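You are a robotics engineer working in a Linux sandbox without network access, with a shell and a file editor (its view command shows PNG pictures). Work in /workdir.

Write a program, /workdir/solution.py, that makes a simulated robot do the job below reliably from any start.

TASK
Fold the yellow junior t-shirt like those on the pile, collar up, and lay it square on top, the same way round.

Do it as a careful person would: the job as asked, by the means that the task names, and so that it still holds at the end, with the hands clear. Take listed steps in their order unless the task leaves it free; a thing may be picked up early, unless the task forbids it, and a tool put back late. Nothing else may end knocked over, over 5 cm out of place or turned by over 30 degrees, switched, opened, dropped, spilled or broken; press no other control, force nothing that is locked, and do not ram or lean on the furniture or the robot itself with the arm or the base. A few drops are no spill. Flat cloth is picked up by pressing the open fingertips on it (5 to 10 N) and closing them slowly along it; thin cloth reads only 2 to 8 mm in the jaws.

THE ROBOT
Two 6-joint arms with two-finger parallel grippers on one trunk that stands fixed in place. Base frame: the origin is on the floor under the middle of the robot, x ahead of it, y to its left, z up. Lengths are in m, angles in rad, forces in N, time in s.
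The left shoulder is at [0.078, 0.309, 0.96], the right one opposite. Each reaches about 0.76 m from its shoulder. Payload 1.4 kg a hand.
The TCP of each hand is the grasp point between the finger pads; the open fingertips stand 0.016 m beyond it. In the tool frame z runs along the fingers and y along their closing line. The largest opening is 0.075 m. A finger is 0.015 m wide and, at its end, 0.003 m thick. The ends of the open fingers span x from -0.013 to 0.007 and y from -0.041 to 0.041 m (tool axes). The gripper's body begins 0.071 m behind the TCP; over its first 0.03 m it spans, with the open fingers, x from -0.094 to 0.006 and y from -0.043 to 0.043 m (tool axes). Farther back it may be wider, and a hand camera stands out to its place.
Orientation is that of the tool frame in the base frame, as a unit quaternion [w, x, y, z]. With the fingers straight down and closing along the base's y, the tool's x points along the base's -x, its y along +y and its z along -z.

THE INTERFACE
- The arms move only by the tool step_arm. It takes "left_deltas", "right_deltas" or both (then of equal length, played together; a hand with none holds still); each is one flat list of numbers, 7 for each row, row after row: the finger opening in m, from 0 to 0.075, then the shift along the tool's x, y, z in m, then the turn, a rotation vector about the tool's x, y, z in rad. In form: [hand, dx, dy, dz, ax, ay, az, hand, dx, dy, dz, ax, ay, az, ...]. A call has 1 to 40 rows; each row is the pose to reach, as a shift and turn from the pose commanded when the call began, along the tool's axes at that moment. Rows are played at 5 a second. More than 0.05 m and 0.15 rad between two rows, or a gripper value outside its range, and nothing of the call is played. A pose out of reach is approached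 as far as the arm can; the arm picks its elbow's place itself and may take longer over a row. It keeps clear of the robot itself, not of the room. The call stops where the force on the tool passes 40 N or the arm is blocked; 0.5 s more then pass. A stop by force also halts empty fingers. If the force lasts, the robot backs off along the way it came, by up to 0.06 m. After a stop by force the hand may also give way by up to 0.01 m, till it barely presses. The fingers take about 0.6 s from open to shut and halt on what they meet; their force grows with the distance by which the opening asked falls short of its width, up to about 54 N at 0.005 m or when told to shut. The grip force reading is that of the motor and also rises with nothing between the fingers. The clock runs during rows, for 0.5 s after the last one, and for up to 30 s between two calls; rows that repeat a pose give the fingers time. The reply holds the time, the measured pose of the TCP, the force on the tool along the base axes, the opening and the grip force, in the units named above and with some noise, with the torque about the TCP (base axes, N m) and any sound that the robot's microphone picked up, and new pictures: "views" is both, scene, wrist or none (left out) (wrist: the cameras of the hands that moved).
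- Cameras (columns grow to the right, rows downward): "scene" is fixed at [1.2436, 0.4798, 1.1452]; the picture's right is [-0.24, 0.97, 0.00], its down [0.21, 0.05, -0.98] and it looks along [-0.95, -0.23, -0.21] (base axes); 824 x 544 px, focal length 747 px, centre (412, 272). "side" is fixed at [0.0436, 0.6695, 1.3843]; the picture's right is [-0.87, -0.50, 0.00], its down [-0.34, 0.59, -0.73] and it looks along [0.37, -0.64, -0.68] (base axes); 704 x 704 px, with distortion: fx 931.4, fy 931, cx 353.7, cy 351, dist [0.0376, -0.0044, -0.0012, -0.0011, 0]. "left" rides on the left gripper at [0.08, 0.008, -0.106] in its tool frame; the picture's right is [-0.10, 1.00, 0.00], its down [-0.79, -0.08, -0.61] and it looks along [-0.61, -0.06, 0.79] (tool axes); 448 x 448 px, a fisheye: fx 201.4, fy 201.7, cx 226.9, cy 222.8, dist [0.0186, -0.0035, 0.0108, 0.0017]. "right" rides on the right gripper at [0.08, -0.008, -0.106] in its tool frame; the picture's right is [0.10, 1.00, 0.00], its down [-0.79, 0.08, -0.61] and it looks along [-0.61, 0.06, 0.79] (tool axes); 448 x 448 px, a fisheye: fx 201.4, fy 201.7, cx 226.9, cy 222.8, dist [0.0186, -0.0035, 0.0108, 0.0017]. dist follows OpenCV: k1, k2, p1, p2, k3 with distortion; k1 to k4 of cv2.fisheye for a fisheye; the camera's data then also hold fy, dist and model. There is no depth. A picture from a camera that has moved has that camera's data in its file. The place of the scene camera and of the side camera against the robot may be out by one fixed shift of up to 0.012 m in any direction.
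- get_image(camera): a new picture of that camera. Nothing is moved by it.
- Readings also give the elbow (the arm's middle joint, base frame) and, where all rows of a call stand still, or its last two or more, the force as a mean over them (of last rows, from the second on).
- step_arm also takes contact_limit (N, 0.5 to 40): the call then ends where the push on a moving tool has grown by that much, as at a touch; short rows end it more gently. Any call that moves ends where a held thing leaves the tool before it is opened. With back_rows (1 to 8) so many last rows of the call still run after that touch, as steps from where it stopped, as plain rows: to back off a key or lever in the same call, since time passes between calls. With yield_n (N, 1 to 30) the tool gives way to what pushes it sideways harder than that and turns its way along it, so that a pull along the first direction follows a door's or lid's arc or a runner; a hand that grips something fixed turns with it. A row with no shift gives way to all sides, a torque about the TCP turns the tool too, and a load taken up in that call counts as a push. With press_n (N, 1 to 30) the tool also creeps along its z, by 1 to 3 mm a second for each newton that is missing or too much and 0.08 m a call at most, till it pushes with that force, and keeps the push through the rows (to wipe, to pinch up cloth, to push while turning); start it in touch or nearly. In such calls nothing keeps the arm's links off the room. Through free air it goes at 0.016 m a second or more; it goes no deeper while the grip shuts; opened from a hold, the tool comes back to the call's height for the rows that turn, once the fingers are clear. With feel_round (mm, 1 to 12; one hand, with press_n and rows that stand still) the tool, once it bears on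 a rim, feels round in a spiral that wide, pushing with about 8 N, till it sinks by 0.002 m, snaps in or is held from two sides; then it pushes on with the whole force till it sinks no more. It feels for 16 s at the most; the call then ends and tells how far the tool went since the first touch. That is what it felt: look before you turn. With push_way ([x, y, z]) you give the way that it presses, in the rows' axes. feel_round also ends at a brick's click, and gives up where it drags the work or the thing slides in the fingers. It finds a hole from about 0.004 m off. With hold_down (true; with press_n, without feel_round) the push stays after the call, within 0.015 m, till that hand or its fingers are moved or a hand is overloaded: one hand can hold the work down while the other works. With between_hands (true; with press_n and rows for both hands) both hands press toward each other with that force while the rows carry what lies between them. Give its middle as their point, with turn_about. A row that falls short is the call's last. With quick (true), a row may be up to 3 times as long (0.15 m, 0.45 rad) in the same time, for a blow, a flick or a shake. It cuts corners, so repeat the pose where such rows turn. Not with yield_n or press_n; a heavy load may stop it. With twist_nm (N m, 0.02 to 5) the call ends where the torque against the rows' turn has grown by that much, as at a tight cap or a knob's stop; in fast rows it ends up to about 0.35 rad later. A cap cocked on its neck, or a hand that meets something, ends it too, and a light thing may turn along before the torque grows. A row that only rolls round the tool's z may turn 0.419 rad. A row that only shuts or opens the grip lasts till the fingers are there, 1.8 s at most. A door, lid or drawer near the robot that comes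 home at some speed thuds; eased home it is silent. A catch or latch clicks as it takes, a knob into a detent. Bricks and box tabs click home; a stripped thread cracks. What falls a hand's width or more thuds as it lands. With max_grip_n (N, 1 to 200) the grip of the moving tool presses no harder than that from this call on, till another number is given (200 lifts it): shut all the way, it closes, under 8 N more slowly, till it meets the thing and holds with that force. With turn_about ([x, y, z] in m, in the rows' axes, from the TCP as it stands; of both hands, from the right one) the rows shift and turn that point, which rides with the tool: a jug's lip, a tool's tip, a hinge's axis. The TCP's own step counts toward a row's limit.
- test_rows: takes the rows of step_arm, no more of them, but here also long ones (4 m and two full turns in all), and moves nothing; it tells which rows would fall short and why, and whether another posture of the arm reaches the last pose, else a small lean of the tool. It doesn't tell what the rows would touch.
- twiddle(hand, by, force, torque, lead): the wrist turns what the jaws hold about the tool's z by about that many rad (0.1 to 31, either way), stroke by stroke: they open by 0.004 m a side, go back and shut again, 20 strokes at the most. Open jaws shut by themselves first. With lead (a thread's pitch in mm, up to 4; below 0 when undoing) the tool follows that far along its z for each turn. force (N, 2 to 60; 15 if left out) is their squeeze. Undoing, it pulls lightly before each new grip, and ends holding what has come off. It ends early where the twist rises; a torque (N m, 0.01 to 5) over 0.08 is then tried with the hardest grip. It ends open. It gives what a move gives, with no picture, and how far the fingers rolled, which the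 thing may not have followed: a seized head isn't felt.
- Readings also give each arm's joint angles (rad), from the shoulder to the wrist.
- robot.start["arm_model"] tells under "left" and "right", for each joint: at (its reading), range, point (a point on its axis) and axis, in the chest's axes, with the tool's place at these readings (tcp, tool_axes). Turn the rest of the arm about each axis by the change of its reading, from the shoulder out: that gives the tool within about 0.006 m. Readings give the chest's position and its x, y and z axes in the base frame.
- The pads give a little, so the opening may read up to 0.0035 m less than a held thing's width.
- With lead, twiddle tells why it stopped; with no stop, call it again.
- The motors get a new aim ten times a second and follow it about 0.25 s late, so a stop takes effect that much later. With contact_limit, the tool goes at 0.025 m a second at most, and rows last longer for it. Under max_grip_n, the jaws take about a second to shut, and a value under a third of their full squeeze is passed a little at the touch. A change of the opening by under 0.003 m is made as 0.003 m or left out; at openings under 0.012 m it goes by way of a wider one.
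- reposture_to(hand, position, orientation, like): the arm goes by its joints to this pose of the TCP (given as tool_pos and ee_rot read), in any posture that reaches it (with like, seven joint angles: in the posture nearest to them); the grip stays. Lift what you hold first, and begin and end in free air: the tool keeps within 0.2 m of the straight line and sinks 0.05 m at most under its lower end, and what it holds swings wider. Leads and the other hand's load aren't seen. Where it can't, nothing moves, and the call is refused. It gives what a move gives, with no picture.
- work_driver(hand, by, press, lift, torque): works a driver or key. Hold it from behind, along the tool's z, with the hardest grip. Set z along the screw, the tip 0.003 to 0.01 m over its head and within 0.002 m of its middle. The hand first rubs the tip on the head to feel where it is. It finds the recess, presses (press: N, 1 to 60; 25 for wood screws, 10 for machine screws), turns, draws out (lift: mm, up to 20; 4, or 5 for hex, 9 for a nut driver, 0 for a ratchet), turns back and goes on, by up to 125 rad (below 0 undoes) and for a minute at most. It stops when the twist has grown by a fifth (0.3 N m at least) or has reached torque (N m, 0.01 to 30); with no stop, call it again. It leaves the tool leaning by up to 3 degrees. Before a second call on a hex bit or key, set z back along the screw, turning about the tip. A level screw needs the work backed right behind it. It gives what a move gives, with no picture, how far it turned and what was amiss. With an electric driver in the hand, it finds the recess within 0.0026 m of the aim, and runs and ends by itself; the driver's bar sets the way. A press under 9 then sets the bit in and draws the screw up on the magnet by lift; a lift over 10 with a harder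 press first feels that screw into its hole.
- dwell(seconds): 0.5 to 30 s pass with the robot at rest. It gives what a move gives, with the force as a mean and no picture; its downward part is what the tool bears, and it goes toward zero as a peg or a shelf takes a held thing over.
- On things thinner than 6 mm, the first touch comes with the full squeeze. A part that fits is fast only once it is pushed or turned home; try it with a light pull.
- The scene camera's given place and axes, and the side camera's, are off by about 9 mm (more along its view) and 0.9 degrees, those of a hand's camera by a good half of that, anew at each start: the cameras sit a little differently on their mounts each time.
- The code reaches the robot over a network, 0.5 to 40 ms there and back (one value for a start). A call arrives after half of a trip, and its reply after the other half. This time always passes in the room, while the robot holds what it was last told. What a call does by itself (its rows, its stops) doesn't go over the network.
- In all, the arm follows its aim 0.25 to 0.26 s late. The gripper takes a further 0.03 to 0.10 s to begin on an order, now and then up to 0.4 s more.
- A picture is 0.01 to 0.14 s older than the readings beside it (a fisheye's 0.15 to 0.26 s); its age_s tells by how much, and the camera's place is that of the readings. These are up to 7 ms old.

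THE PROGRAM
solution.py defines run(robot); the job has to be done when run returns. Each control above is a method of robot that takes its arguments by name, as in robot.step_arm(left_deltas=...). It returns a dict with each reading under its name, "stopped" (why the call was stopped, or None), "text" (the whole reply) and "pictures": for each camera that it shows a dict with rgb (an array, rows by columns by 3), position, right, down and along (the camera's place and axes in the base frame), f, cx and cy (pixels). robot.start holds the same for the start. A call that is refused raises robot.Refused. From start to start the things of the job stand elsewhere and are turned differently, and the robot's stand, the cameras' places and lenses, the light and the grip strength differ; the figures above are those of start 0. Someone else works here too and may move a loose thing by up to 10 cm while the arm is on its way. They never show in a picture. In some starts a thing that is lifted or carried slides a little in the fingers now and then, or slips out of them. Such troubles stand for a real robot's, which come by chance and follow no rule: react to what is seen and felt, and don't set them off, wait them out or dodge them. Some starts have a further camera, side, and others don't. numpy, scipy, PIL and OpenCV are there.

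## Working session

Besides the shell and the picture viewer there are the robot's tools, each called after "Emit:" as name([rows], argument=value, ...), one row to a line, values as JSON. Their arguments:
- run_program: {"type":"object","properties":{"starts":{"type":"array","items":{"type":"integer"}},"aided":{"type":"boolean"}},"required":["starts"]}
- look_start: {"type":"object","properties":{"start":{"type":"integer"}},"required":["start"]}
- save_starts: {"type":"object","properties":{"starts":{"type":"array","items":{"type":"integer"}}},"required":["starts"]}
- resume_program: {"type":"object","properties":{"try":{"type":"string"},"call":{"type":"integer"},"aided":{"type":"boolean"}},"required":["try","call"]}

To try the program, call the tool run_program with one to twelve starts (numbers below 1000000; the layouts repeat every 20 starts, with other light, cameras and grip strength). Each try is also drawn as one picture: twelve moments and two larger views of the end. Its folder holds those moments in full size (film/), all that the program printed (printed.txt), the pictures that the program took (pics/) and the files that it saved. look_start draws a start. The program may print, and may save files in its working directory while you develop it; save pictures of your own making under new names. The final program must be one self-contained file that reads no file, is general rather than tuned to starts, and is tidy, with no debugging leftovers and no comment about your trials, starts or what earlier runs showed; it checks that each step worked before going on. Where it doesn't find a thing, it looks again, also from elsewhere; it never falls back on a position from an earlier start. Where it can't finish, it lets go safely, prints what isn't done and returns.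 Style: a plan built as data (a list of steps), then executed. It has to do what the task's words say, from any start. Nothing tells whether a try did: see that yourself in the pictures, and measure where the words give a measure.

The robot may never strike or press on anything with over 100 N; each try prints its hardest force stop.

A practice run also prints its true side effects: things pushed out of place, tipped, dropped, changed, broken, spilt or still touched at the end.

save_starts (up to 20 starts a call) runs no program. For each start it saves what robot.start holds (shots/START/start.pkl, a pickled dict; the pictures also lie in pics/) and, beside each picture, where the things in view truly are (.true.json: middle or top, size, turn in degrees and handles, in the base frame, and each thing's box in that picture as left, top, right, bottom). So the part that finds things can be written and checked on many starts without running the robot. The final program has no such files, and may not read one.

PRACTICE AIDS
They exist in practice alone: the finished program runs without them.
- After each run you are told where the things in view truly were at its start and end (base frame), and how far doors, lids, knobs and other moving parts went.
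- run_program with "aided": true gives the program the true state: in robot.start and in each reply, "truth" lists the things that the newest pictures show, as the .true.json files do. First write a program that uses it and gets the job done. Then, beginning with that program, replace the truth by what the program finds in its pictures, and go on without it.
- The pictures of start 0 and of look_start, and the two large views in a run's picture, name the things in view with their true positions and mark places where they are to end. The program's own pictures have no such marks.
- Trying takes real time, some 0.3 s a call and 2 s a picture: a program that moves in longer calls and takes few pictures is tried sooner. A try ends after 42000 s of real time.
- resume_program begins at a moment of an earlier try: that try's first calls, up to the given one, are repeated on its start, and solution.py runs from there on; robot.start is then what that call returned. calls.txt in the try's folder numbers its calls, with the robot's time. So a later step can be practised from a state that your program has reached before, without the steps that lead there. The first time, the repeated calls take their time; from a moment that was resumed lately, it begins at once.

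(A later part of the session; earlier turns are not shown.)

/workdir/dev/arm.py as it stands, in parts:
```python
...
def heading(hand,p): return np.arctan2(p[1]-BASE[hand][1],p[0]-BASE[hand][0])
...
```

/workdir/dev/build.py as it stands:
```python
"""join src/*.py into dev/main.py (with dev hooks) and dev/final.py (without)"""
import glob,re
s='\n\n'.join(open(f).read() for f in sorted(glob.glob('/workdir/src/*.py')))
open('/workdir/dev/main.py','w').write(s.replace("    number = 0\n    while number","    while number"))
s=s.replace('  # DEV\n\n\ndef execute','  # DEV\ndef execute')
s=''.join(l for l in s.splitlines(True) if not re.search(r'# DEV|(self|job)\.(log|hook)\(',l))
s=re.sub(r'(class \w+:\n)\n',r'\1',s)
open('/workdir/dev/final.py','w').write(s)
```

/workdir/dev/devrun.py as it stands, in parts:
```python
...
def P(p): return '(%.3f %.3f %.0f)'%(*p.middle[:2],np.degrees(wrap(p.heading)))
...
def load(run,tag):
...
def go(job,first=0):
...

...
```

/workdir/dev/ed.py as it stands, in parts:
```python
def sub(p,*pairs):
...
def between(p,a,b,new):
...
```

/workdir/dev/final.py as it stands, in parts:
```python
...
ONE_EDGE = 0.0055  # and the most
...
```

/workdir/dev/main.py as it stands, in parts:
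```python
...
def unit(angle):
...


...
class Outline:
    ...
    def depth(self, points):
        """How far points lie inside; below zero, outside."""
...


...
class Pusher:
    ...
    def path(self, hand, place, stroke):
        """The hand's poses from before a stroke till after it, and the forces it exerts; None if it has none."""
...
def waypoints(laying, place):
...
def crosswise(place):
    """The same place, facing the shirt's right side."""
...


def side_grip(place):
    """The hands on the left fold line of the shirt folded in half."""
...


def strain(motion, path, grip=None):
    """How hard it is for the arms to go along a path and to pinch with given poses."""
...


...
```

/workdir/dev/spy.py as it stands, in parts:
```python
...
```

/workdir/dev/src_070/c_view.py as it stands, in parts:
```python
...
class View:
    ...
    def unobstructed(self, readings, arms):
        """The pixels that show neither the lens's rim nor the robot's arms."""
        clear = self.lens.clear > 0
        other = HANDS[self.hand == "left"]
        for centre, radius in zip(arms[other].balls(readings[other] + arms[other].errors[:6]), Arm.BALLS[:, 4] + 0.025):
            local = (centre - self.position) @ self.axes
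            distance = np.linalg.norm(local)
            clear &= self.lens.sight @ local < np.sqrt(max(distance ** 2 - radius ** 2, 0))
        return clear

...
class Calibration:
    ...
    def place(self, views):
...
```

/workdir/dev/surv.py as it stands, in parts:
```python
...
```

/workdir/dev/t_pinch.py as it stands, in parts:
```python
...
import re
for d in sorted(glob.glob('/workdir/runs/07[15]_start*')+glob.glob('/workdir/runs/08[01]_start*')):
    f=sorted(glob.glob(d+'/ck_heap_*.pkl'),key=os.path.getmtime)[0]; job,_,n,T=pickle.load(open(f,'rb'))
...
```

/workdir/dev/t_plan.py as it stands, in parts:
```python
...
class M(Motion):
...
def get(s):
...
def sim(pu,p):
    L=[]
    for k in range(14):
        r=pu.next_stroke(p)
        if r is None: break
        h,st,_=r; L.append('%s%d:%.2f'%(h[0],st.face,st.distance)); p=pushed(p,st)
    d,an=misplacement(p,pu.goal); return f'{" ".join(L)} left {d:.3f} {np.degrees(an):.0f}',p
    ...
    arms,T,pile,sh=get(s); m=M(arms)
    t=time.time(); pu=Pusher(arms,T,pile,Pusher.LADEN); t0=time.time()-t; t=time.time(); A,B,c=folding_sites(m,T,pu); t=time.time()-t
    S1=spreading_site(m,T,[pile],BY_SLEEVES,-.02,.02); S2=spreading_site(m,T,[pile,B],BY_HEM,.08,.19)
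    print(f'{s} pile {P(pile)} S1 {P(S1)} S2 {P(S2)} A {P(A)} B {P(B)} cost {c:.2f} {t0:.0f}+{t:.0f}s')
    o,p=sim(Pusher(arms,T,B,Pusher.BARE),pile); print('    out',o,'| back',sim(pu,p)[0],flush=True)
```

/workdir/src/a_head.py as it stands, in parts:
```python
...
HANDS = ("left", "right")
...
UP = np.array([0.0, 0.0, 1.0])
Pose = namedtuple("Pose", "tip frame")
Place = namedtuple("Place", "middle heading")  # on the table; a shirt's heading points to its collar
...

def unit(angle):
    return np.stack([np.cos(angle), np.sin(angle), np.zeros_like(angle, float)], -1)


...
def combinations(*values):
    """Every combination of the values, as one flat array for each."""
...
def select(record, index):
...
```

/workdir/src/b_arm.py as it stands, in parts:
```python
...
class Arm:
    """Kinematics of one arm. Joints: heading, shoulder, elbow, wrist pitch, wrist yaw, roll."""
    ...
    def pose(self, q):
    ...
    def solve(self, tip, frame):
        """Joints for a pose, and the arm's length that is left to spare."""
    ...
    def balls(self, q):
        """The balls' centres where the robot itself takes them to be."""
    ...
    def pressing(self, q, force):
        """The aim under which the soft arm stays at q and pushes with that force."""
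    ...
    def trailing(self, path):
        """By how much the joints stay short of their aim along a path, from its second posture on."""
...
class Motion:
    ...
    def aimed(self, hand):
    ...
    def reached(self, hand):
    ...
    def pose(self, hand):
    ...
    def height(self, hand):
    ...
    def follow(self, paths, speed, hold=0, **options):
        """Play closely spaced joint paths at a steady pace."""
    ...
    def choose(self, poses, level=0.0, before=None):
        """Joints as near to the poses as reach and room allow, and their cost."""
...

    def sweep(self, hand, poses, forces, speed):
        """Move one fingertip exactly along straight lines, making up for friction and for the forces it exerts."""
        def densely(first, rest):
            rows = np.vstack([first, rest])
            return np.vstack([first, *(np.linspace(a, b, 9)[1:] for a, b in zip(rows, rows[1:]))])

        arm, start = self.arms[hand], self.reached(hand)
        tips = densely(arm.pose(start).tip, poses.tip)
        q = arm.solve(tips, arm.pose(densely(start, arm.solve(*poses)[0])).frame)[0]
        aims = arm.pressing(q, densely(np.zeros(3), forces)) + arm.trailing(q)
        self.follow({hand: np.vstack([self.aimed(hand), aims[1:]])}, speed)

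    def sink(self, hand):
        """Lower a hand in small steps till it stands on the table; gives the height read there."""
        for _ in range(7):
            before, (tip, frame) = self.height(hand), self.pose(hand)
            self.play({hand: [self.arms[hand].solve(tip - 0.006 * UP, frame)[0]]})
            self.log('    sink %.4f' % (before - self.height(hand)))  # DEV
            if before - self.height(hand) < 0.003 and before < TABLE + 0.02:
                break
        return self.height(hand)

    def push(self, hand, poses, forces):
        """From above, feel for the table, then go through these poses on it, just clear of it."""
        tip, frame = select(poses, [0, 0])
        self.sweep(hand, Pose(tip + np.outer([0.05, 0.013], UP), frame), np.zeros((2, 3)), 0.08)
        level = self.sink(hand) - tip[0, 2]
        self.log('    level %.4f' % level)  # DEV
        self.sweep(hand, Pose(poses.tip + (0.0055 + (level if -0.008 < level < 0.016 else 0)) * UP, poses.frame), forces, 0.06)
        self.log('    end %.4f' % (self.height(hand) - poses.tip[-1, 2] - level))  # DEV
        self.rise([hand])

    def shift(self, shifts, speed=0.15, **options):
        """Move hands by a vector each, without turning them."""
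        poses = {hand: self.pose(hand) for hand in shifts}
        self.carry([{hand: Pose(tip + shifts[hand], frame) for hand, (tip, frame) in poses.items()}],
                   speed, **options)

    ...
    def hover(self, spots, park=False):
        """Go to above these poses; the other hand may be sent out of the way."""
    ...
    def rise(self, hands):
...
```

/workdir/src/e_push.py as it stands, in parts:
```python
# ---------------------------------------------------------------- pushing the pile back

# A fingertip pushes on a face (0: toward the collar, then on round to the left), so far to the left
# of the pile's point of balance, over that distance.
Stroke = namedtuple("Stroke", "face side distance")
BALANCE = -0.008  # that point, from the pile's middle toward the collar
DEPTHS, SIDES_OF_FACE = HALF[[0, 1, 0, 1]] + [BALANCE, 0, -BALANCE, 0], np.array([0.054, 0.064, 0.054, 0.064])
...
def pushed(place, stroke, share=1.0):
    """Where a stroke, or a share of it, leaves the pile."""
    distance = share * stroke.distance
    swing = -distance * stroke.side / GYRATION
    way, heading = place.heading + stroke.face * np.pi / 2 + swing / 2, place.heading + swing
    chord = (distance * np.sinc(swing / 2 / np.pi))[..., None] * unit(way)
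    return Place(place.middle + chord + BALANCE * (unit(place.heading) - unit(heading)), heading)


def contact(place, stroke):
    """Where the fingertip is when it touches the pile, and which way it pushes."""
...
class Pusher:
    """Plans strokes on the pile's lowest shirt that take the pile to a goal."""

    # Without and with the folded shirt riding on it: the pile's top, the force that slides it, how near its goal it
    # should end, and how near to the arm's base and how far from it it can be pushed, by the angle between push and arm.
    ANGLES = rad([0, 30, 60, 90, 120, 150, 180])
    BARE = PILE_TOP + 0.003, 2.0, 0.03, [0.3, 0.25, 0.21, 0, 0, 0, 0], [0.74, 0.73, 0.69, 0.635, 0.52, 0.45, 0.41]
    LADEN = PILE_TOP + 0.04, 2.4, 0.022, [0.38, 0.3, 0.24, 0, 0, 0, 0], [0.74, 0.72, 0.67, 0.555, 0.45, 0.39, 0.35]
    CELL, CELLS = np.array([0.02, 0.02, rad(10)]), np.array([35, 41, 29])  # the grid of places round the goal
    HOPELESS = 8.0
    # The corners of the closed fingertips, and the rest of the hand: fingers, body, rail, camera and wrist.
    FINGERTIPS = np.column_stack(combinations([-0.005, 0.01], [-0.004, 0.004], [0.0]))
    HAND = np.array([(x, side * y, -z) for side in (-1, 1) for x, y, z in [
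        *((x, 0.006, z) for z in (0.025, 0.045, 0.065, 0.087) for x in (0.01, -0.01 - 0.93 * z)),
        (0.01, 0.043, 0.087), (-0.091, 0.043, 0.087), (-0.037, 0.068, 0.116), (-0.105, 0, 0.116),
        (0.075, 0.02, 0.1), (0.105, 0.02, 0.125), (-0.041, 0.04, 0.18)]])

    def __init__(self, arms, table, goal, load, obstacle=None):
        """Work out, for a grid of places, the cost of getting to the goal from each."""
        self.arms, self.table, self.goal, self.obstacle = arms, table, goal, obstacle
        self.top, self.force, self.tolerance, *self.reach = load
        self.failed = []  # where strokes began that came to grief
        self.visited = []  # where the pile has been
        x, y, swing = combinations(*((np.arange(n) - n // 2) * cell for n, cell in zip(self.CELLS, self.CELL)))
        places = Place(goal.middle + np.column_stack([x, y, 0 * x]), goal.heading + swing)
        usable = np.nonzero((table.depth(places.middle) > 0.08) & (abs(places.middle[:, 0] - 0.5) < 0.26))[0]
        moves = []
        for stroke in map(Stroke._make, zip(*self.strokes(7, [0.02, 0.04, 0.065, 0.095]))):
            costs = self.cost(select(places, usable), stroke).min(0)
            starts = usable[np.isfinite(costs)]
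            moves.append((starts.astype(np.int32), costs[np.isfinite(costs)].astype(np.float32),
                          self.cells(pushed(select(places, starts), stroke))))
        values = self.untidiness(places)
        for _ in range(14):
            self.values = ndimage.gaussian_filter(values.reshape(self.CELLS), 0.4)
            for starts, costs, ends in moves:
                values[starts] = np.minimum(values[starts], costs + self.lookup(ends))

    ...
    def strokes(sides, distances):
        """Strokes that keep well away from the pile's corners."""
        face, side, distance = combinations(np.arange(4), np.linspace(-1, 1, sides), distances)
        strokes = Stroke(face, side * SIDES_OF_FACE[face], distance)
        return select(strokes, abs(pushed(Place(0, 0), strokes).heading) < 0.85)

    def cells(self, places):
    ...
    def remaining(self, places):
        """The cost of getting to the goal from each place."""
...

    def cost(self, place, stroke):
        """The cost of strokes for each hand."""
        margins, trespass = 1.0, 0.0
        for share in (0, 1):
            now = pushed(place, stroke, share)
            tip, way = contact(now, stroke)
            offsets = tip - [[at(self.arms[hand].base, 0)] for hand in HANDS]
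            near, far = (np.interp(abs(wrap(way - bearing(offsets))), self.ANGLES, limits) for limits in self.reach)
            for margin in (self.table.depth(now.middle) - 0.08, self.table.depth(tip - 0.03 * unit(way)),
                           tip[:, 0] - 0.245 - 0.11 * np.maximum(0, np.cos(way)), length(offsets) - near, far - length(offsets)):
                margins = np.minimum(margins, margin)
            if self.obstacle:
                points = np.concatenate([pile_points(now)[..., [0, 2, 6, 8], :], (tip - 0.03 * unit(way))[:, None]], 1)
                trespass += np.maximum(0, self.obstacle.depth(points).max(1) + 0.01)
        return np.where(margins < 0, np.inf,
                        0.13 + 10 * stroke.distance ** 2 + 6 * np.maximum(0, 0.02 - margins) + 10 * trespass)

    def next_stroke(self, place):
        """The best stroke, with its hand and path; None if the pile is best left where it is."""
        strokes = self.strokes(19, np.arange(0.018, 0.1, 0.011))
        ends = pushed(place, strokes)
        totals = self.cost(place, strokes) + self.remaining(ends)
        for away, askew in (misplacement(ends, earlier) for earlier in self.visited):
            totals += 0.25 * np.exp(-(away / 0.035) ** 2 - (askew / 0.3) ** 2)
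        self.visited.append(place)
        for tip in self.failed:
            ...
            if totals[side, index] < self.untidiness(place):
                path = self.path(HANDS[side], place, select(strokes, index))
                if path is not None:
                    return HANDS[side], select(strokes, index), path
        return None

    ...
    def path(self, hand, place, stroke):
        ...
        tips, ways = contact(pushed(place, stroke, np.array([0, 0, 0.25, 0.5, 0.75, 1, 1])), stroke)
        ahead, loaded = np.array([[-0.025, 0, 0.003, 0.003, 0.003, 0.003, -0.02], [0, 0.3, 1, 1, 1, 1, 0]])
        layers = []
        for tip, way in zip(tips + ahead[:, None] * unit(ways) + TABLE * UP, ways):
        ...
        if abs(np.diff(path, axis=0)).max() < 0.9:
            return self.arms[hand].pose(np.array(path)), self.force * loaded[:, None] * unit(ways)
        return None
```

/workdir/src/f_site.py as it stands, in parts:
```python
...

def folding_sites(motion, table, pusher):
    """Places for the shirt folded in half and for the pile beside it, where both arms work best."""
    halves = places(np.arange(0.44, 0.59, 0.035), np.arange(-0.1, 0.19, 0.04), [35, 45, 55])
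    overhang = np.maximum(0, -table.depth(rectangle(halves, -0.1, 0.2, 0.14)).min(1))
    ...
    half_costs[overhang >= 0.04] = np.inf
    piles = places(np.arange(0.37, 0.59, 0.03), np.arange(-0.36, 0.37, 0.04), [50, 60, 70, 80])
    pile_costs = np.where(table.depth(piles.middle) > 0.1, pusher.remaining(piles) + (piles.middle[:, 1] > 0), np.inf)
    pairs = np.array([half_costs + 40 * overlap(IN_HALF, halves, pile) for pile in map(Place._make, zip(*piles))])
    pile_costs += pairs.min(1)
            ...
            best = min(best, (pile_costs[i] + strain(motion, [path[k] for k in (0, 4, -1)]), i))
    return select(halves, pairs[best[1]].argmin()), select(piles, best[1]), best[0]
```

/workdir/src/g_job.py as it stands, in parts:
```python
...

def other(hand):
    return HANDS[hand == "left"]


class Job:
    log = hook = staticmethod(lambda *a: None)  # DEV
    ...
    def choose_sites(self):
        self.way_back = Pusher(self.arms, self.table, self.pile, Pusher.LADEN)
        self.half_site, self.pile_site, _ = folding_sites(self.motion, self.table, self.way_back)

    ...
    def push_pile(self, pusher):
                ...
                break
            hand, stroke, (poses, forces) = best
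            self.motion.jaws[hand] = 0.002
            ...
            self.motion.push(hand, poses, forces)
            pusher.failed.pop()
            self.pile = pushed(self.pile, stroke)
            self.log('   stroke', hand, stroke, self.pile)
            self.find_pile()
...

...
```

View /workdir/v/s.png

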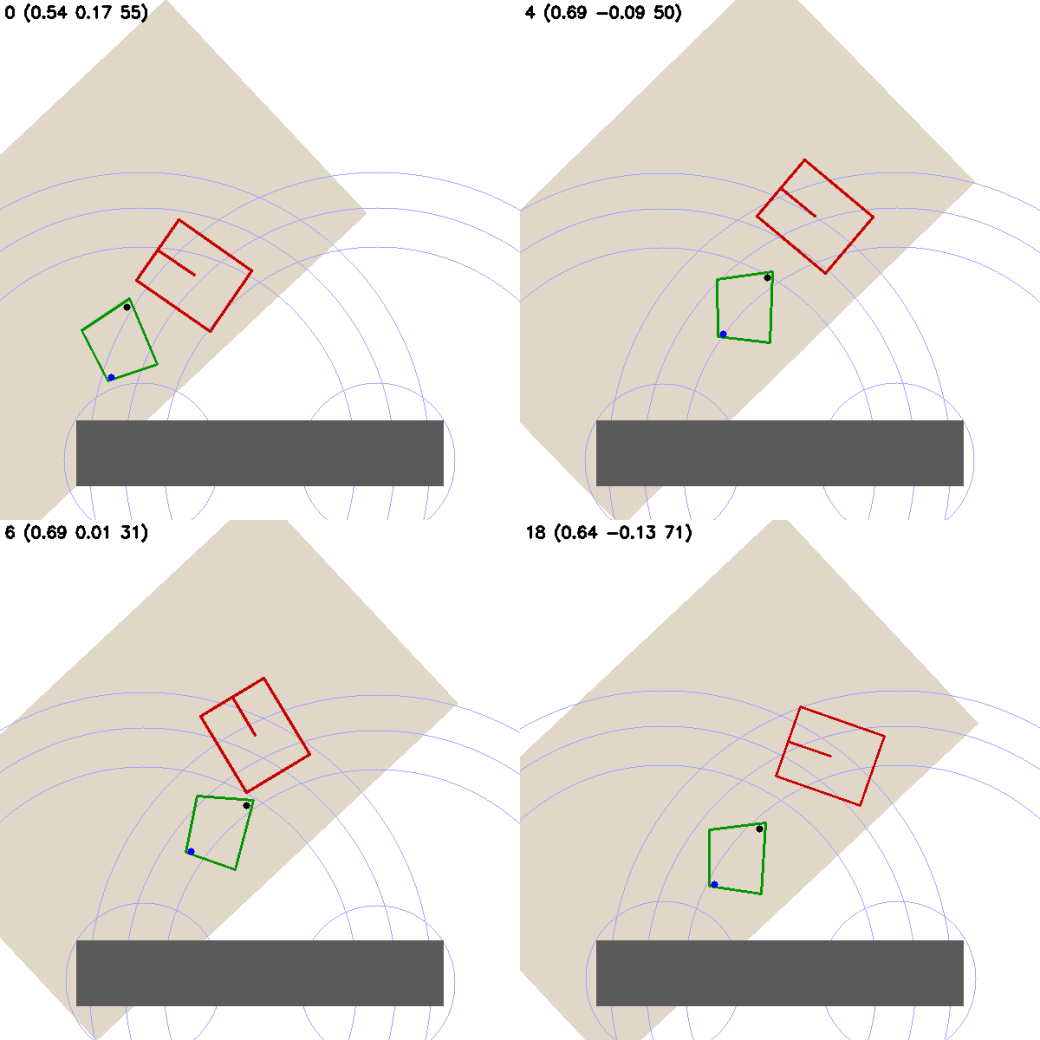

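```bash
cd /workdir/dev; cat > t_map.py <<'E'
from t_plan import *
arms,T,pile,sh=get(0); m=M(arms)
xs=np.arange(.36,.67,.04); ys=np.arange(.40,-.33,-.04)
def table(name,f,heads):
    print(name,'y=',' '.join('%3d'%round(y*100) for y in ys))
    for h in heads:
        for x in xs:
            row=[f(Place(np.array([x,y,0]),rad(h))) for y in ys]
            if min(row)<1.5: print('%3d x%.2f'%(h,x),' '.join('%3d'%round(10*c) if c<4 else '  .' for c in row))
table('A     ',lambda s:strain(m,[waypoints(IN_HALF,s)[k] for k in (1,-1)],side_grip(s)),[25,35,45,55,65])
table('B     ',lambda s:strain(m,[waypoints(ON_PILE,crosswise(s))[k] for k in (0,4,-1)]),[50,65,80,95,110])
E
time python3 t_map.py
```

```text
A      y=  40  36  32  28  24  20  16  12   8   4   0  -4  -8 -12 -16 -20 -24 -28 -32
 25 x0.40   .   .   .   .   .   .  32  26  29  18  18  12  10  10  13  20   .   .   .
 25 x0.44   .   .   .   .  18   8   3   3   2   1   2   1   1   1   6  13  23   .   .
 25 x0.48   .   .   .   .   .   6   4   3   2   1   2   1   3   8  13  23  34   .   .
 25 x0.52   .   .   .   .   .   .  15   3   2   2   4   5  11  19  29   .   .   .   .
 25 x0.56   .   .   .   .   .   .   .   .  11   7  12  14  23  34   .   .   .   .   .
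 35 x0.40   .   .   .   .   .  33  22  24  12  10   9  10  10  11  11  21   .   .   .
 35 x0.44   .   .   .   .   .   4   3   2   2   2   2   1   1   1   3   6  19  34   .
 35 x0.48   .   .   .   .   .   .   3   2   2   1   1   1   1   3   9  17  28   .   .
 35 x0.52   .   .   .   .   .   .   .  26   2   1   1   3   5   8  20  32   .   .   .
 35 x0.56   .   .   .   .   .   .   .   .   .  25   6   8  14  24  38   .   .   .   .
 45 x0.40   .   .   .   .   .  12  12  13  12  12  11  10   9  14   .   .   .   .   .
 45 x0.44   .   .   .   .   .   .   3   3   3   2   2   2   2   3   3   7  12  39   .
 45 x0.48   .   .   .   .   .   .   .   2   1   1   1   1   1   1   2   9  22  35   .
 45 x0.52   .   .   .   .   .   .   .   .  21   1   1   1   2   6  12  21  35   .   .
 45 x0.56   .   .   .   .   .   .   .   .   .   .  18   4  10  18  28   .   .   .   .
 55 x0.40   .   .   .   .   .  19   8   8   8  17  10  16  31   .   .   .   .   .   .
 55 x0.44   .   .   .   .   .   .  19   3   3   3   3   2   3   5   6  17   .   .   .
 55 x0.48   .   .   .   .   .   .   .  35   1   1   1   1   1   1   2   6  13  22   .
 55 x0.52   .   .   .   .   .   .   .   .   .   1   1   1   1   1   5  13  24  39   .
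 55 x0.56   .   .   .   .   .   .   .   .   .   .   .   3   4   7  16  31   .   .   .
 65 x0.40   .   .   .   .   .   .   8   7   7   7   9   .   .   .   .   .   .   .   .
 65 x0.44   .   .   .   .   .   .   .   3   3   3   3   3   6   6  12  29   .   .   .
 65 x0.48   .   .   .   .   .   .   .   .   1   1   1   1   2   3   6   7  10  18  29
 65 x0.52   .   .   .   .   .   .   .   .   .  21   1   1   2   2   4   8  13  25   .
 65 x0.56   .   .   .   .   .   .   .   .   .   .   .   2   3   4   8  17  26   .   .
B      y=  40  36  32  28  24  20  16  12   8   4   0  -4  -8 -12 -16 -20 -24 -28 -32
 50 x0.40   .   .   .   .   .   .  26   7   6   6   6   6   5   5   5   4   5   4   5
 50 x0.44   .  33  15  10   5   3   1   0   0   0   1   1   1   1   0   0   1   1   .
 50 x0.48   .  22  14   8   4   2   0   0   0   0   0   0   0   0   0   0   0   .   .
 50 x0.52   .   .  16   9   5   2   0   0   0   0   0   0   0   0   0   1   .   .   .
 50 x0.56   .   .  21  11   6   3   1   0   0   0   0   0   0   0  17   .   .   .   .
 50 x0.60   .   .   .  15   8   4   1   0   0   0   0   0   1   .   .   .   .   .   .
 50 x0.64   .   .   .   .  19   7   3   1   0   1   2   .   .   .   .   .   .   .   .
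 65 x0.36   .   .   .   .   .   .   .   .   .   .   .   .  19  12  10  20   .   .   .
 65 x0.40   .  39  14   6   5   5   4   4   4   4   4   4   3   3   3   3   3   3   3
 65 x0.44  17   8   3   1   0   0   0   0   0   0   0   0   0   0   0   1   1   1   1
 65 x0.48   .  10   4   1   0   0   0   0   0   0   0   0   0   0   0   0   0   1   .
 65 x0.52   .   .   5   2   0   0   0   0   0   0   0   0   0   0   0   0   1   .   .
 65 x0.56   .   .   .   3   1   0   0   0   0   0   0   0   0   0   0   1   .   .   .
 65 x0.60   .   .   .   .   5   1   0   0   0   0   0   0   0   0  37   .   .   .   .
 65 x0.64   .   .   .   .   .   .   1   0   0   0   0   0  28   .   .   .   .   .   .
 80 x0.36   .   .   .   .   .   .  28  32  36   .  15  14  14  14  14  29   .   .  35
 80 x0.40  33   6   3   3   3   3   3   3   3   3   2   2   2   2   2   2   2   2   2
 80 x0.44   .   2   0   0   0   0   0   0   0   0   0   0   0   0   1   1   1   1   0
 80 x0.48   .   .   1   0   0   0   0   0   0   0   0   0   0   0   0   0   0   0   0
 80 x0.52   .   .   .   1   0   0   0   0   0   0   0   0   0   0   0   0   0   0   .
 80 x0.56   .   .   .   .   7   0   0   0   0   0   0   0   0   0   0   0   0   .   .
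 80 x0.60   .   .   .   .   .  39   0   0   0   0   0   0   0   0   0   7   .   .   .
 80 x0.64   .   .   .   .   .   .   .  25   0   0   0   0   0   1   .   .   .   .   .
 95 x0.36   .  28  20   .   .  22  14  14  15  14  15  15  16  16  16  17   .   .   .
 95 x0.40   .  26   1   1   1   1   1   1   1   1   2   2   3   2   3   2   2   1   3
 95 x0.44   .   .   8   0   0   1   0   0   0   0   0   0   0   0   0   0   0   0   0
 95 x0.48   .   .   .   3   0   0   0   0   0   0   0   0   0   0   0   0   0   0   0
 95 x0.52   .   .   .   .  15   0   0   0   0   0   0   0   0   0   0   0   0   0   0
 95 x0.56   .   .   .   .   .  40   0   0   0   0   0   0   0   0   0   0   0   0   .
 95 x0.60   .   .   .   .   .   .   .  13   0   0   0   0   0   0   0   0   0   .   .
 95 x0.64   .   .   .   .   .   .   .   .   .  21   0   0   0   0   0  11   .   .   .
110 x0.36   .   .   .   .   .  29  11  11  12  21  37   .   .   .   .   .   .   .   .
110 x0.40   .   .  36   3   3   3   3   3   3   3   4   4   3   4   4   4   5   5  11
110 x0.44   .   .   .  19   1   1   0   0   0   0   0   0   0   0   0   0   0   0   2
110 x0.48   .   .   .   .  19   0   0   0   0   0   0   0   0   0   0   0   0   0   2
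110 x0.52   .   .   .   .   .  34   0   0   0   0   0   0   0   0   0   0   0   1   3
110 x0.56   .   .   .   .   .   .   .   1   0   0   0   0   0   0   0   0   0   2   5
110 x0.60   .   .   .   .   .   .   .   .  38   0   0   0   0   0   0   0   1   3   .
110 x0.64   .   .   .   .   .   .   .   .   .   .   .   7   0   0   0   0   2   .   .
real	0m21.490s
user	0m20.723s
sys	0m0.480s
```

```bash
cd /workdir/dev; sed -i 's/^xs=.*/xs=np.arange(.62,.75,.02); ys=np.arange(.16,-.21,-.02)/; /^table(.A/d; s/\[50,65,80,95,110\]/[20,35,50,65,80,95]/' t_map.py; python3 t_map.py; python3 - <<'E'
import sys; sys.path.insert(0,'/workdir/dev')
from t_plan import *
arms,T,pile,sh=get(0); m=M(arms)
for B in [(.64,-.08,80),(.64,0,60),(.68,0,50),(.66,-.06,60),(.69,.012,31),(.69,-.09,50)]:
    s=Place(np.array([*B[:2],0]),rad(B[2])); W=waypoints(ON_PILE,crosswise(s)); o=[]
    for k in (0,2,4,6,8):
        q,c=m.choose(W[k]); o.append('%.2f'%c+str([int(np.degrees(np.arcsin(arms[h].pose(q[h]).frame[:,2]@unit(s.heading-np.pi/2)))) for h in HANDS]))
    print(B,*o)
E
```

```text
B      y=  16  14  12  10   8   6   4   2   0  -2  -4  -6  -8 -10 -12 -14 -16 -18 -20
 20 x0.62  32  27  21  18  14  13  10  10  37   .   .   .   .   .   .   .   .   .   .
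 35 x0.62  10   8   6   4   3   2   1   1   1  26   .   .   .   .   .   .   .   .   .
 35 x0.64  12  10   7   5   4   3  12  35   .   .   .   .   .   .   .   .   .   .   .
 35 x0.66  15  12   9  19  37   .   .   .   .   .   .   .   .   .   .   .   .   .   .
 50 x0.62   2   1   1   0   0   0   0   0   0   0   1  19   .   .   .   .   .   .   .
 50 x0.64   3   1   1   1   0   0   1   1   2  26   .   .   .   .   .   .   .   .   .
 50 x0.66   4   2   2   1   1   4  22   .   .   .   .   .   .   .   .   .   .   .   .
 65 x0.62   0   0   0   0   0   0   0   0   0   0   0   0   0   1  28   .   .   .   .
 65 x0.64   1   0   0   0   0   0   0   0   0   0   0   1  28   .   .   .   .   .   .
 65 x0.66  36   5   1   0   0   0   0   0   1  12  36   .   .   .   .   .   .   .   .
 65 x0.68   .   .   .  16   1   4  18  35   .   .   .   .   .   .   .   .   .   .   .
 80 x0.62  27   1   0   0   0   0   0   0   0   0   0   0   0   0   0   0   1  27   .
 80 x0.64   .   .  25   1   0   0   0   0   0   0   0   0   0   0   1  19   .   .   .
 80 x0.66   .   .   .   .  33   8   1   0   0   0   0   0   1  20   .   .   .   .   .
 80 x0.68   .   .   .   .   .   .   .  29  11   4  11  32   .   .   .   .   .   .   .
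 95 x0.62   .   .   .   .  12   1   0   0   0   0   0   0   0   0   0   0   0   0   0
 95 x0.64   .   .   .   .   .   .  21   1   0   0   0   0   0   0   0   0   0   1  11
 95 x0.66   .   .   .   .   .   .   .   .  38  18   1   1   0   0   0   0   4  36   .
(0.64, -0.08, 80) 0.02[47, 40] 0.00[45, 45] 0.25[59, 54] 0.00[46, 46] 0.00[49, 52]
(0.64, 0, 60) 0.12[51, 46] 0.02[51, 45] 0.56[72, 51] 0.00[46, 46] 0.00[49, 49]
(0.68, 0, 50) 0.42[63, 52] 0.22[63, 47] 15.28[84, 53] 0.12[61, 46] 0.00[49, 49]
(0.66, -0.06, 60) 0.14[57, 45] 0.04[54, 45] 11.72[80, 52] 0.02[53, 46] 0.00[49, 49]
(0.69, 0.012, 31) 1.95[84, 41] 1.85[76, 51] 23.24[80, 50] 1.53[70, 42] 0.41[66, 49]
(0.69, -0.09, 50) 0.44[68, 45] 0.39[70, 45] 29.34[82, 53] 2.55[78, 46] 0.00[49, 49]
```

```bash
cd /workdir/dev; rm -rf src_082; cp -r ../src src_082; cat > /tmp/e2.py <<'E'
import sys; sys.path.insert(0,'/workdir/dev')
from ed import *
between('b_arm.py','    def sweep(self','    def sink(','''    def sweep(self, paths, speed):
        """Move fingertips exactly along straight lines, making up for friction and for the forces they exert."""
        def densely(first, rest):
            rows = np.vstack([first, rest])
            return np.vstack([first, *(np.linspace(a, b, 9)[1:] for a, b in zip(rows, rows[1:]))])

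        rows = {}
        for hand, (poses, forces) in paths.items():
            arm, start = self.arms[hand], self.reached(hand)
            tips = densely(arm.pose(start).tip, poses.tip)
            q = arm.solve(tips, arm.pose(densely(start, arm.solve(*poses)[0])).frame)[0]
            aims = arm.pressing(q, densely(np.zeros(3), forces)) + arm.trailing(q)
            rows[hand] = np.vstack([self.aimed(hand), aims[1:]])
        self.follow(rows, speed)

''')
between('b_arm.py','    def push(self','    def shift(','''    def push(self, paths):
        """Feel for the table with each hand, then go through its poses and forces, just clear of the table."""
        self.jaws.update(dict.fromkeys(paths, 0.002))
        self.hover({hand: select(poses, 0) for hand, (poses, _) in paths.items()}, park=True)
        raised = {}
        for hand, (poses, forces) in paths.items():
            tip, frame = select(poses, [0, 0])
            self.sweep({hand: (Pose(tip + np.outer([0.05, 0.013], UP), frame), np.zeros((2, 3)))}, 0.08)
            level = self.sink(hand) - tip[0, 2]
            self.log('    level %.4f' % level)  # DEV
            raised[hand] = Pose(poses.tip + (0.0055 + (level if -0.008 < level < 0.016 else 0)) * UP, poses.frame), forces
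        self.sweep(raised, 0.06)
        self.log('    end', [round(self.height(hand) - p.tip[-1, 2] + .0055, 4) for hand, (p, _) in raised.items()])  # DEV
        self.rise(paths)

''')
sub('a_head.py','''def unit(angle):''','''def other(hand):
    return HANDS[hand == "left"]


def unit(angle):''')
sub('c_view.py','''        other = HANDS[self.hand == "left"]
        for centre, radius in zip(arms[other].balls(readings[other] + arms[other].errors[:6]), Arm.BALLS[:, 4] + 0.025):''',
'''        arm, q = arms[other(self.hand)], readings[other(self.hand)]
        for centre, radius in zip(arm.balls(q + arm.errors[:6]), Arm.BALLS[:, 4] + 0.025):''')
sub('e_push.py','pushing the pile back','sliding the pile',
'''# of the pile's point of balance, over that distance.
Stroke = namedtuple("Stroke", "face side distance")''','''# of the pile's point of balance, over that distance. With a drag, the other hand presses on the
# opposite face, and both draw the pile so far to the left between them.
Stroke = namedtuple("Stroke", "face side distance drag")''',
'''    return Place(place.middle + chord + BALANCE * (unit(place.heading) - unit(heading)), heading)
''','''    chord = chord + np.asarray(share * stroke.drag)[..., None] * unit(way + np.pi / 2)
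    return Place(place.middle + chord + BALANCE * (unit(place.heading) - unit(heading)), heading)


def opposite(stroke):
    return Stroke((stroke.face + 2) % 4, -stroke.side, stroke.distance, -stroke.drag)
''',
'''    HOPELESS = 8.0
''','''    HOPELESS = 8.0
    SQUEEZE = 5.5  # the force with which the pile is held between both hands
''',
'''obstacle=None):
        """Work out, for a grid of places, the cost of getting to the goal from each."""''','''obstacle=None, outward=False):
        """Work out, for a grid of places, the cost of getting to the goal from each, or outward from it to each."""''',
'''            costs = self.cost(select(places, usable), stroke).min(0)
''','''            costs = self.cost(pushed(select(places, usable), stroke, -1.0 * outward), stroke).min(0)
''','''                          self.cells(pushed(select(places, starts), stroke))))''','''                          self.cells(pushed(select(places, starts), stroke, -1.0 if outward else 1.0))))''',
'''        strokes = Stroke(face, side * SIDES_OF_FACE[face], distance)
        return select(strokes, abs(pushed(Place(0, 0), strokes).heading) < 0.85)
''','''        pushes = Stroke(face, side * SIDES_OF_FACE[face], distance, 0 * distance)
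        face, side, drag = combinations([0, 1], [-1, 1], [0.05, 0.1, 0.15])
        drags = Stroke(face, side * SIDES_OF_FACE[face], 0 * drag, side * drag)
        strokes = Stroke(*map(np.concatenate, zip(pushes, drags)))
        return select(strokes, abs(pushed(Place(0, 0), strokes).heading) < 0.85)
''','''    def cost(self, place, stroke):
        """The cost of strokes for each hand."""
''','''    def cost(self, place, stroke):
        """The cost of strokes for each hand, with the other's part in them."""
        costs = self.effort(place, stroke)
        if np.any(stroke.drag):
            costs += np.where(stroke.drag, 0.5 + self.effort(place, opposite(stroke))[::-1], 0)
        return costs

    def effort(self, place, stroke):
''','''with its hand and path;''','''with the path of each hand in it;''',
'''                path = self.path(HANDS[side], place, select(strokes, index))
                if path is not None:
                    return HANDS[side], select(strokes, index), path
''','''                hand, stroke = HANDS[side], select(strokes, index)
                paths = {hand: self.path(hand, place, stroke)}
                if stroke.drag:
                    paths[other(hand)] = self.path(other(hand), place, opposite(stroke))
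                if all(paths.values()):
                    return stroke, paths
''','''[0, 0.3, 1, 1, 1, 1, 0]])
''','''[0, 0.6 if stroke.drag else 0.3, 1, 1, 1, 1, 0]])
        forces = (self.SQUEEZE if stroke.drag else self.force) * unit(ways) + np.sign(stroke.drag) * self.force / 2 * unit(ways + np.pi / 2)
''','''self.force * loaded[:, None] * unit(ways)''','''loaded[:, None] * forces''')
between('g_job.py','            hand, stroke, (poses, forces) = best','            pusher.failed.pop()','''            stroke, paths = best
            pusher.failed.append(contact(self.pile, stroke)[0])
            self.motion.push(paths)
''')
sub('g_job.py','''def other(hand):
    return HANDS[hand == "left"]


''','',"self.log('   stroke', hand, stroke,","self.log('   stroke', '+'.join(paths), stroke,",
'''        self.half_site, self.pile_site, _ = folding_sites(self.motion, self.table, self.way_back)''',
'''        way_out = Pusher(self.arms, self.table, self.pile, Pusher.BARE, outward=True)
        self.half_site, self.pile_site = folding_sites(self.motion, self.table, [way_out, self.way_back])''')
sub('f_site.py','def folding_sites(motion, table, pusher):','def folding_sites(motion, table, pushers):',
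'np.arange(-0.1, 0.19, 0.04), [35, 45, 55])','np.arange(-0.1, 0.19, 0.04), [25, 35, 45, 55])',
'np.arange(0.37, 0.59, 0.03)','np.arange(0.37, 0.65, 0.03)',
'''    pile_costs = np.where(table.depth(piles.middle) > 0.1, pusher.remaining(piles) + (piles.middle[:, 1] > 0), np.inf)
''','''    pile_costs = sum(pusher.remaining(piles) for pusher in pushers) + (piles.middle[:, 1] > 0)
    pile_costs[table.depth(piles.middle) < 0.1] = np.inf
''','select(piles, best[1]), best[0]','select(piles, best[1])')
E
python3 /tmp/e2.py; python3 build.py; python3 - <<'E'
s=open('/workdir/dev/t_plan.py').read()
s=s.replace("h,st,_=r; L.append('%s%d:%.2f'%(h[0],st.face,st.distance))","st,ps=r; L.append('%s%d:%.2f'%(''.join(h[0] for h in ps),st.face,st.distance+st.drag))")
s=s.replace("t0=time.time()-t; t=time.time(); A,B,c=folding_sites(m,T,pu)","po=Pusher(arms,T,pile,Pusher.BARE,outward=True); t0=time.time()-t; t=time.time(); A,B=folding_sites(m,T,[po,pu]); c=[float(q.remaining(Place(B.middle[None],B.heading[None]))[0]) for q in(po,pu)]")
s=s.replace("cost {c:.2f}","cost {c[0]:.2f} {c[1]:.2f}")
open('/workdir/dev/t_plan.py','w').write(s)
E
python3 t_plan.py 18 4 6 0
```

```text
18 pile (0.64 -0.13 71) S1 (0.34 0.24 0) S2 (0.28 0.24 0) A (0.44 0.18 25) B (0.61 -0.16 80) cost 0.53 0.39 7+2s
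    out l2:0.03 left 0.021 6 | back r0:0.03 left 0.000 0
4 pile (0.69 -0.09 50) S1 (0.34 0.20 -14) S2 (0.28 0.32 -14) A (0.44 0.18 25) B (0.61 -0.16 80) cost 1.81 0.82 6+2s
    out r0:0.05 r0:0.03 r3:0.02 rl0:0.15 l2:0.04 l2:0.10 r3:0.02 left 0.005 0 | back r0:0.08 l3:0.07 left 0.009 0
6 pile (0.69 0.01 31) S1 (0.34 0.32 -14) S2 (0.28 0.32 -14) A (0.44 0.18 25) B (0.61 -0.16 80) cost 1.87 1.00 7+2s
    out l3:0.04 r0:0.02 rl1:0.15 l3:0.07 r0:0.05 l2:0.10 left 0.013 4 | back r0:0.08 r0:0.10 left 0.008 0
0 pile (0.54 0.17 55) S1 (0.34 0.32 0) S2 (0.28 -0.20 0) A (0.54 0.02 45) B (0.46 0.32 80) cost 1.04 1.06 8+1s
    out l2:0.07 r0:0.08 r0:0.08 r0:0.06 left 0.001 2 | back l2:0.08 l3:0.05 l3:0.07 left 0.010 1
```

```bash
cd /workdir/dev; (python3 t_plan.py 1 2 3 5 7 8 9 10 > /tmp/a.txt & python3 t_plan.py 11 12 13 14 15 16 17 19 > /tmp/b.txt; wait); cat /tmp/a.txt /tmp/b.txt | sed 's/0\./\./g; s/ left / ~/g; s/S1.*A (/A (/' | paste - - | sed 's/  */ /g'
```

```text
1 pile (.47 -.47 7) A (.47 .06 55) B (.43 -.28 50) cost .74 .81 11+2s	 out r1:.05 r1:.07 r1:.06 ~.012 4 | back r3:.08 r3:.10 ~.006 0
2 pile (.44 -.32 -24) A (.51 .02 55) B (.40 -.28 50) cost .58 .78 11+2s	 out l3:.04 r1:.07 ~.003 6 | back r3:.08 r1:.05 ~.007 1
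3 pile (.51 -.53 -12) A (.51 .02 55) B (.43 -.32 70) cost 1.76 .97 7+2s	 out r1:.03 r1:.10 r1:.10 r1:.06 r1:.08 r3:.03 l2:.07 l2:.06 ~.003 0 | back l3:.07 r3:.07 r3:.08 ~.010 2
5 pile (.47 -.35 12) A (.47 .06 55) B (.43 -.28 50) cost .51 .47 10+2s	 out r1:.08 ~.008 4 | back l3:.08 ~.000 0
7 pile (.56 -.33 -13) A (.47 .10 55) B (.46 -.24 70) cost 1.21 .90 8+2s	 out r1:.08 r1:.10 r1:.05 l3:.03 l2:.06 l2:.06 ~.001 1 | back r3:.07 r3:.05 r1:.02 r0:.03 ~.005 4
8 pile (.55 -.47 -25) A (.51 .06 45) B (.43 -.28 50) cost 1.56 1.08 8+2s	 out r1:.04 r1:.08 rl1:.10 r1:.08 ~.006 3 | back r3:.08 r3:.10 r0:.06 ~.015 1
9 pile (.39 -.27 13) A (.51 .02 55) B (.40 -.28 50) cost .54 .73 12+2s	 out l3:.06 r1:.04 ~.016 0 | back l3:.04 r1:.06 ~.002 0
10 pile (.43 -.31 -2) A (.51 .02 55) B (.40 -.28 50) cost .49 .62 11+2s	 out r3:.03 r1:.06 ~.001 3 | back r3:.07 r1:.04 ~.003 0
11 pile (.54 -.44 31) A (.51 -.02 55) B (.43 -.36 80) cost 1.64 .77 9+2s	 out r0:.10 r0:.05 rl0:.15 r2:.04 ~.012 1 | back l3:.06 r3:.07 ~.003 1
12 pile (.48 -.48 4) A (.47 .06 55) B (.43 -.28 50) cost .74 .82 10+2s	 out r1:.10 r1:.10 ~.013 8 | back r3:.10 r3:.10 ~.000 0
13 pile (.50 -.15 -14) A (.47 .18 25) B (.43 -.20 70) cost .80 .77 7+2s	 out l3:.06 r1:.07 l2:.06 ~.004 1 | back r0:.06 l3:.07 r1:.06 ~.003 1
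14 pile (.29 -.42 13) A (.47 .06 55) B (.40 -.28 80) cost 1.38 .85 9+2s	 out rl1:-.15 r1:.08 r0:.04 ~.003 2 | back r2:.08 r2:.10 ~.010 3
15 pile (.39 -.39 32) A (.51 .02 55) B (.40 -.32 70) cost .53 1.05 11+2s	 out r1:.03 r0:.04 ~.013 0 | back r2:.04 r3:.03 ~.001 2
16 pile (.48 -.34 -4) A (.47 .10 55) B (.43 -.24 50) cost .54 .61 11+2s	 out r1:.10 r1:.02 ~.014 2 | back r3:.10 r3:.02 ~.002 0
17 pile (.47 -.22 14) A (.47 .10 55) B (.43 -.24 59) cost .59 .74 13+2s	 out r1:.04 l2:.05 ~.023 5 | back r0:.04 r3:.06 r1:.02 ~.002 0
19 pile (.45 -.47 -28) A (.47 .06 55) B (.43 -.28 50) cost .73 .81 8+2s	 out r1:.10 r1:.10 ~.012 2 | back r3:.10 r3:.10 ~.000 0
```

```bash
cd /workdir/dev; python3 - <<'E'
from ed import *
sub('e_push.py','0.5 + self.effort','1 + self.effort')
sub('f_site.py','sum(pusher.remaining(piles) for pusher in pushers) +','np.mean([pusher.remaining(piles) for pusher in pushers], 0) +')
E
python3 build.py; (python3 t_plan.py 1 2 3 4 5 7 8 9 10 18 > /tmp/a.txt & python3 t_plan.py 6 11 12 13 14 15 16 17 19 > /tmp/b.txt; wait); cat /tmp/a.txt /tmp/b.txt | sed 's/0\./\./g; s/ left [^|]*/ /g; s/pile.*A (/A (/; s/cost.*//; s/:\.[0-9]*//g' | paste - - | sed 's/  */ /g'; python3 - <<'E'
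from devrun import *
o=[]
for d in sorted(glob.glob('/workdir/runs/08[01]_start*')):
    job,_=load(os.path.basename(d),'laid'); o.append(d[-3:]+' '+P(job.pile).replace('0.','.'))
print(' '.join(o))
E
```

```text
1 A (.47 .06 55) B (.43 -.28 50) 	 out r1 r1 r1 | back r3 r3 
2 A (.47 .10 55) B (.43 -.24 50) 	 out r1 r3 r1 | back r1 r3 r1 
3 A (.51 .02 55) B (.43 -.32 70) 	 out r1 r1 r1 r1 r1 r3 l2 l2 | back r3 r3 r3 
4 A (.44 .18 25) B (.61 -.16 80) 	 out r0 r0 r3 rl0 l2 l2 r3 | back r0 l3 
5 A (.47 .06 55) B (.43 -.28 50) 	 out r1 | back l3 
7 A (.51 .02 55) B (.43 -.32 80) 	 out r1 r1 r1 l2 r2 r2 | back r0 l3 r0 
8 A (.51 .06 45) B (.46 -.32 80) 	 out r1 r1 r1 r1 l2 r2 | back r2 l3 r3 r0 
9 A (.51 .02 55) B (.40 -.28 50) 	 out l3 r1 | back l3 r1 
10 A (.51 .02 55) B (.40 -.28 59) 	 out r3 r1 | back r3 r1 
18 A (.44 .18 25) B (.61 -.16 80) 	 out l2 | back r0 
6 A (.44 .18 25) B (.61 -.16 80) 	 out l3 r0 rl1 l3 r0 l2 | back r0 r0 
11 A (.51 .06 45) B (.49 -.32 80) 	 out r0 r0 rl0 | back r2 r2 r0 r3 
12 A (.47 .06 55) B (.43 -.28 50) 	 out r1 r1 | back r3 r3 
13 A (.51 .02 55) B (.43 -.32 80) 	 out l3 r1 l3 l2 l2 | back r0 r0 r1 
14 A (.47 .06 55) B (.40 -.28 80) 	 out rl1:-.15 r1 r0 | back r2 r2 
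15 A (.51 .02 55) B (.40 -.32 80) 	 out r1 r0 | back r2 r3 
16 A (.47 .10 55) B (.43 -.24 50) 	 out r1 r1 | back r3 r3 
17 A (.47 .10 55) B (.43 -.24 59) 	 out r1 l2 | back r0 r3 r1 
19 A (.47 .06 55) B (.43 -.28 50) 	 out r1 r1 | back r3 r3 
141 (.441 -.316 65) 142 (.420 -.240 44) 143 (.421 -.293 59) 145 (.423 -.276 49) 147 (.438 -.357 80) 148 (.446 -.319 64) 149 (.387 -.283 49) 151 (.436 -.359 73) 152 (.439 -.364 80) 154 (.432 -.321 74) 161 (.434 -.328 80) 162 (.413 -.243 49) 163 (.419 -.323 57) 165 (.422 -.277 48) 167 (.458 -.356 76) 169 (.391 -.291 51) 170 (.386 -.277 50) 171 (.431 -.354 80) 172 (.442 -.357 78) 174 (.403 -.325 67) 176 (.426 -.224 56) 179 (.433 -.274 51)
```

```bash
cd /workdir; python3 dev/build.py; cat > solution.py <<'E'
import sys; sys.path.insert(0,'/workdir/dev')
from devrun import *
def run(robot):
    job,_=start(robot); go(job)
E
python3 -c "
import sys; sys.path.insert(0,'/workdir/dev'); import main, final; print('ok')"; grep -n "def pat_down" -A14 dev/final.py
```

```text
ok
1532:    def pat_down(self):
1533-        """Pat the folded shirt till it lies even."""
1534-        for _ in range(2):
1535-            spots = self.inspect()
1536-            if not spots:
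1537-                return
1538-            for spot in spots[:5]:
1539-                self.motion.pat(at(spot, PILE_TOP + 0.005))
1540-        self.inspect()
1541-
1542-    def free_hands(self):
1543-        """Lay down what the hands still hold, let go and rise."""
1544-        shut = [hand for hand in HANDS if self.motion.jaws[hand] == 0]
1545-        holding = [hand for hand in shut if self.motion.opening(hand) >= ANY_CLOTH]
1546-        if any(self.motion.height(hand) > TABLE + 0.11 for hand in holding):
```

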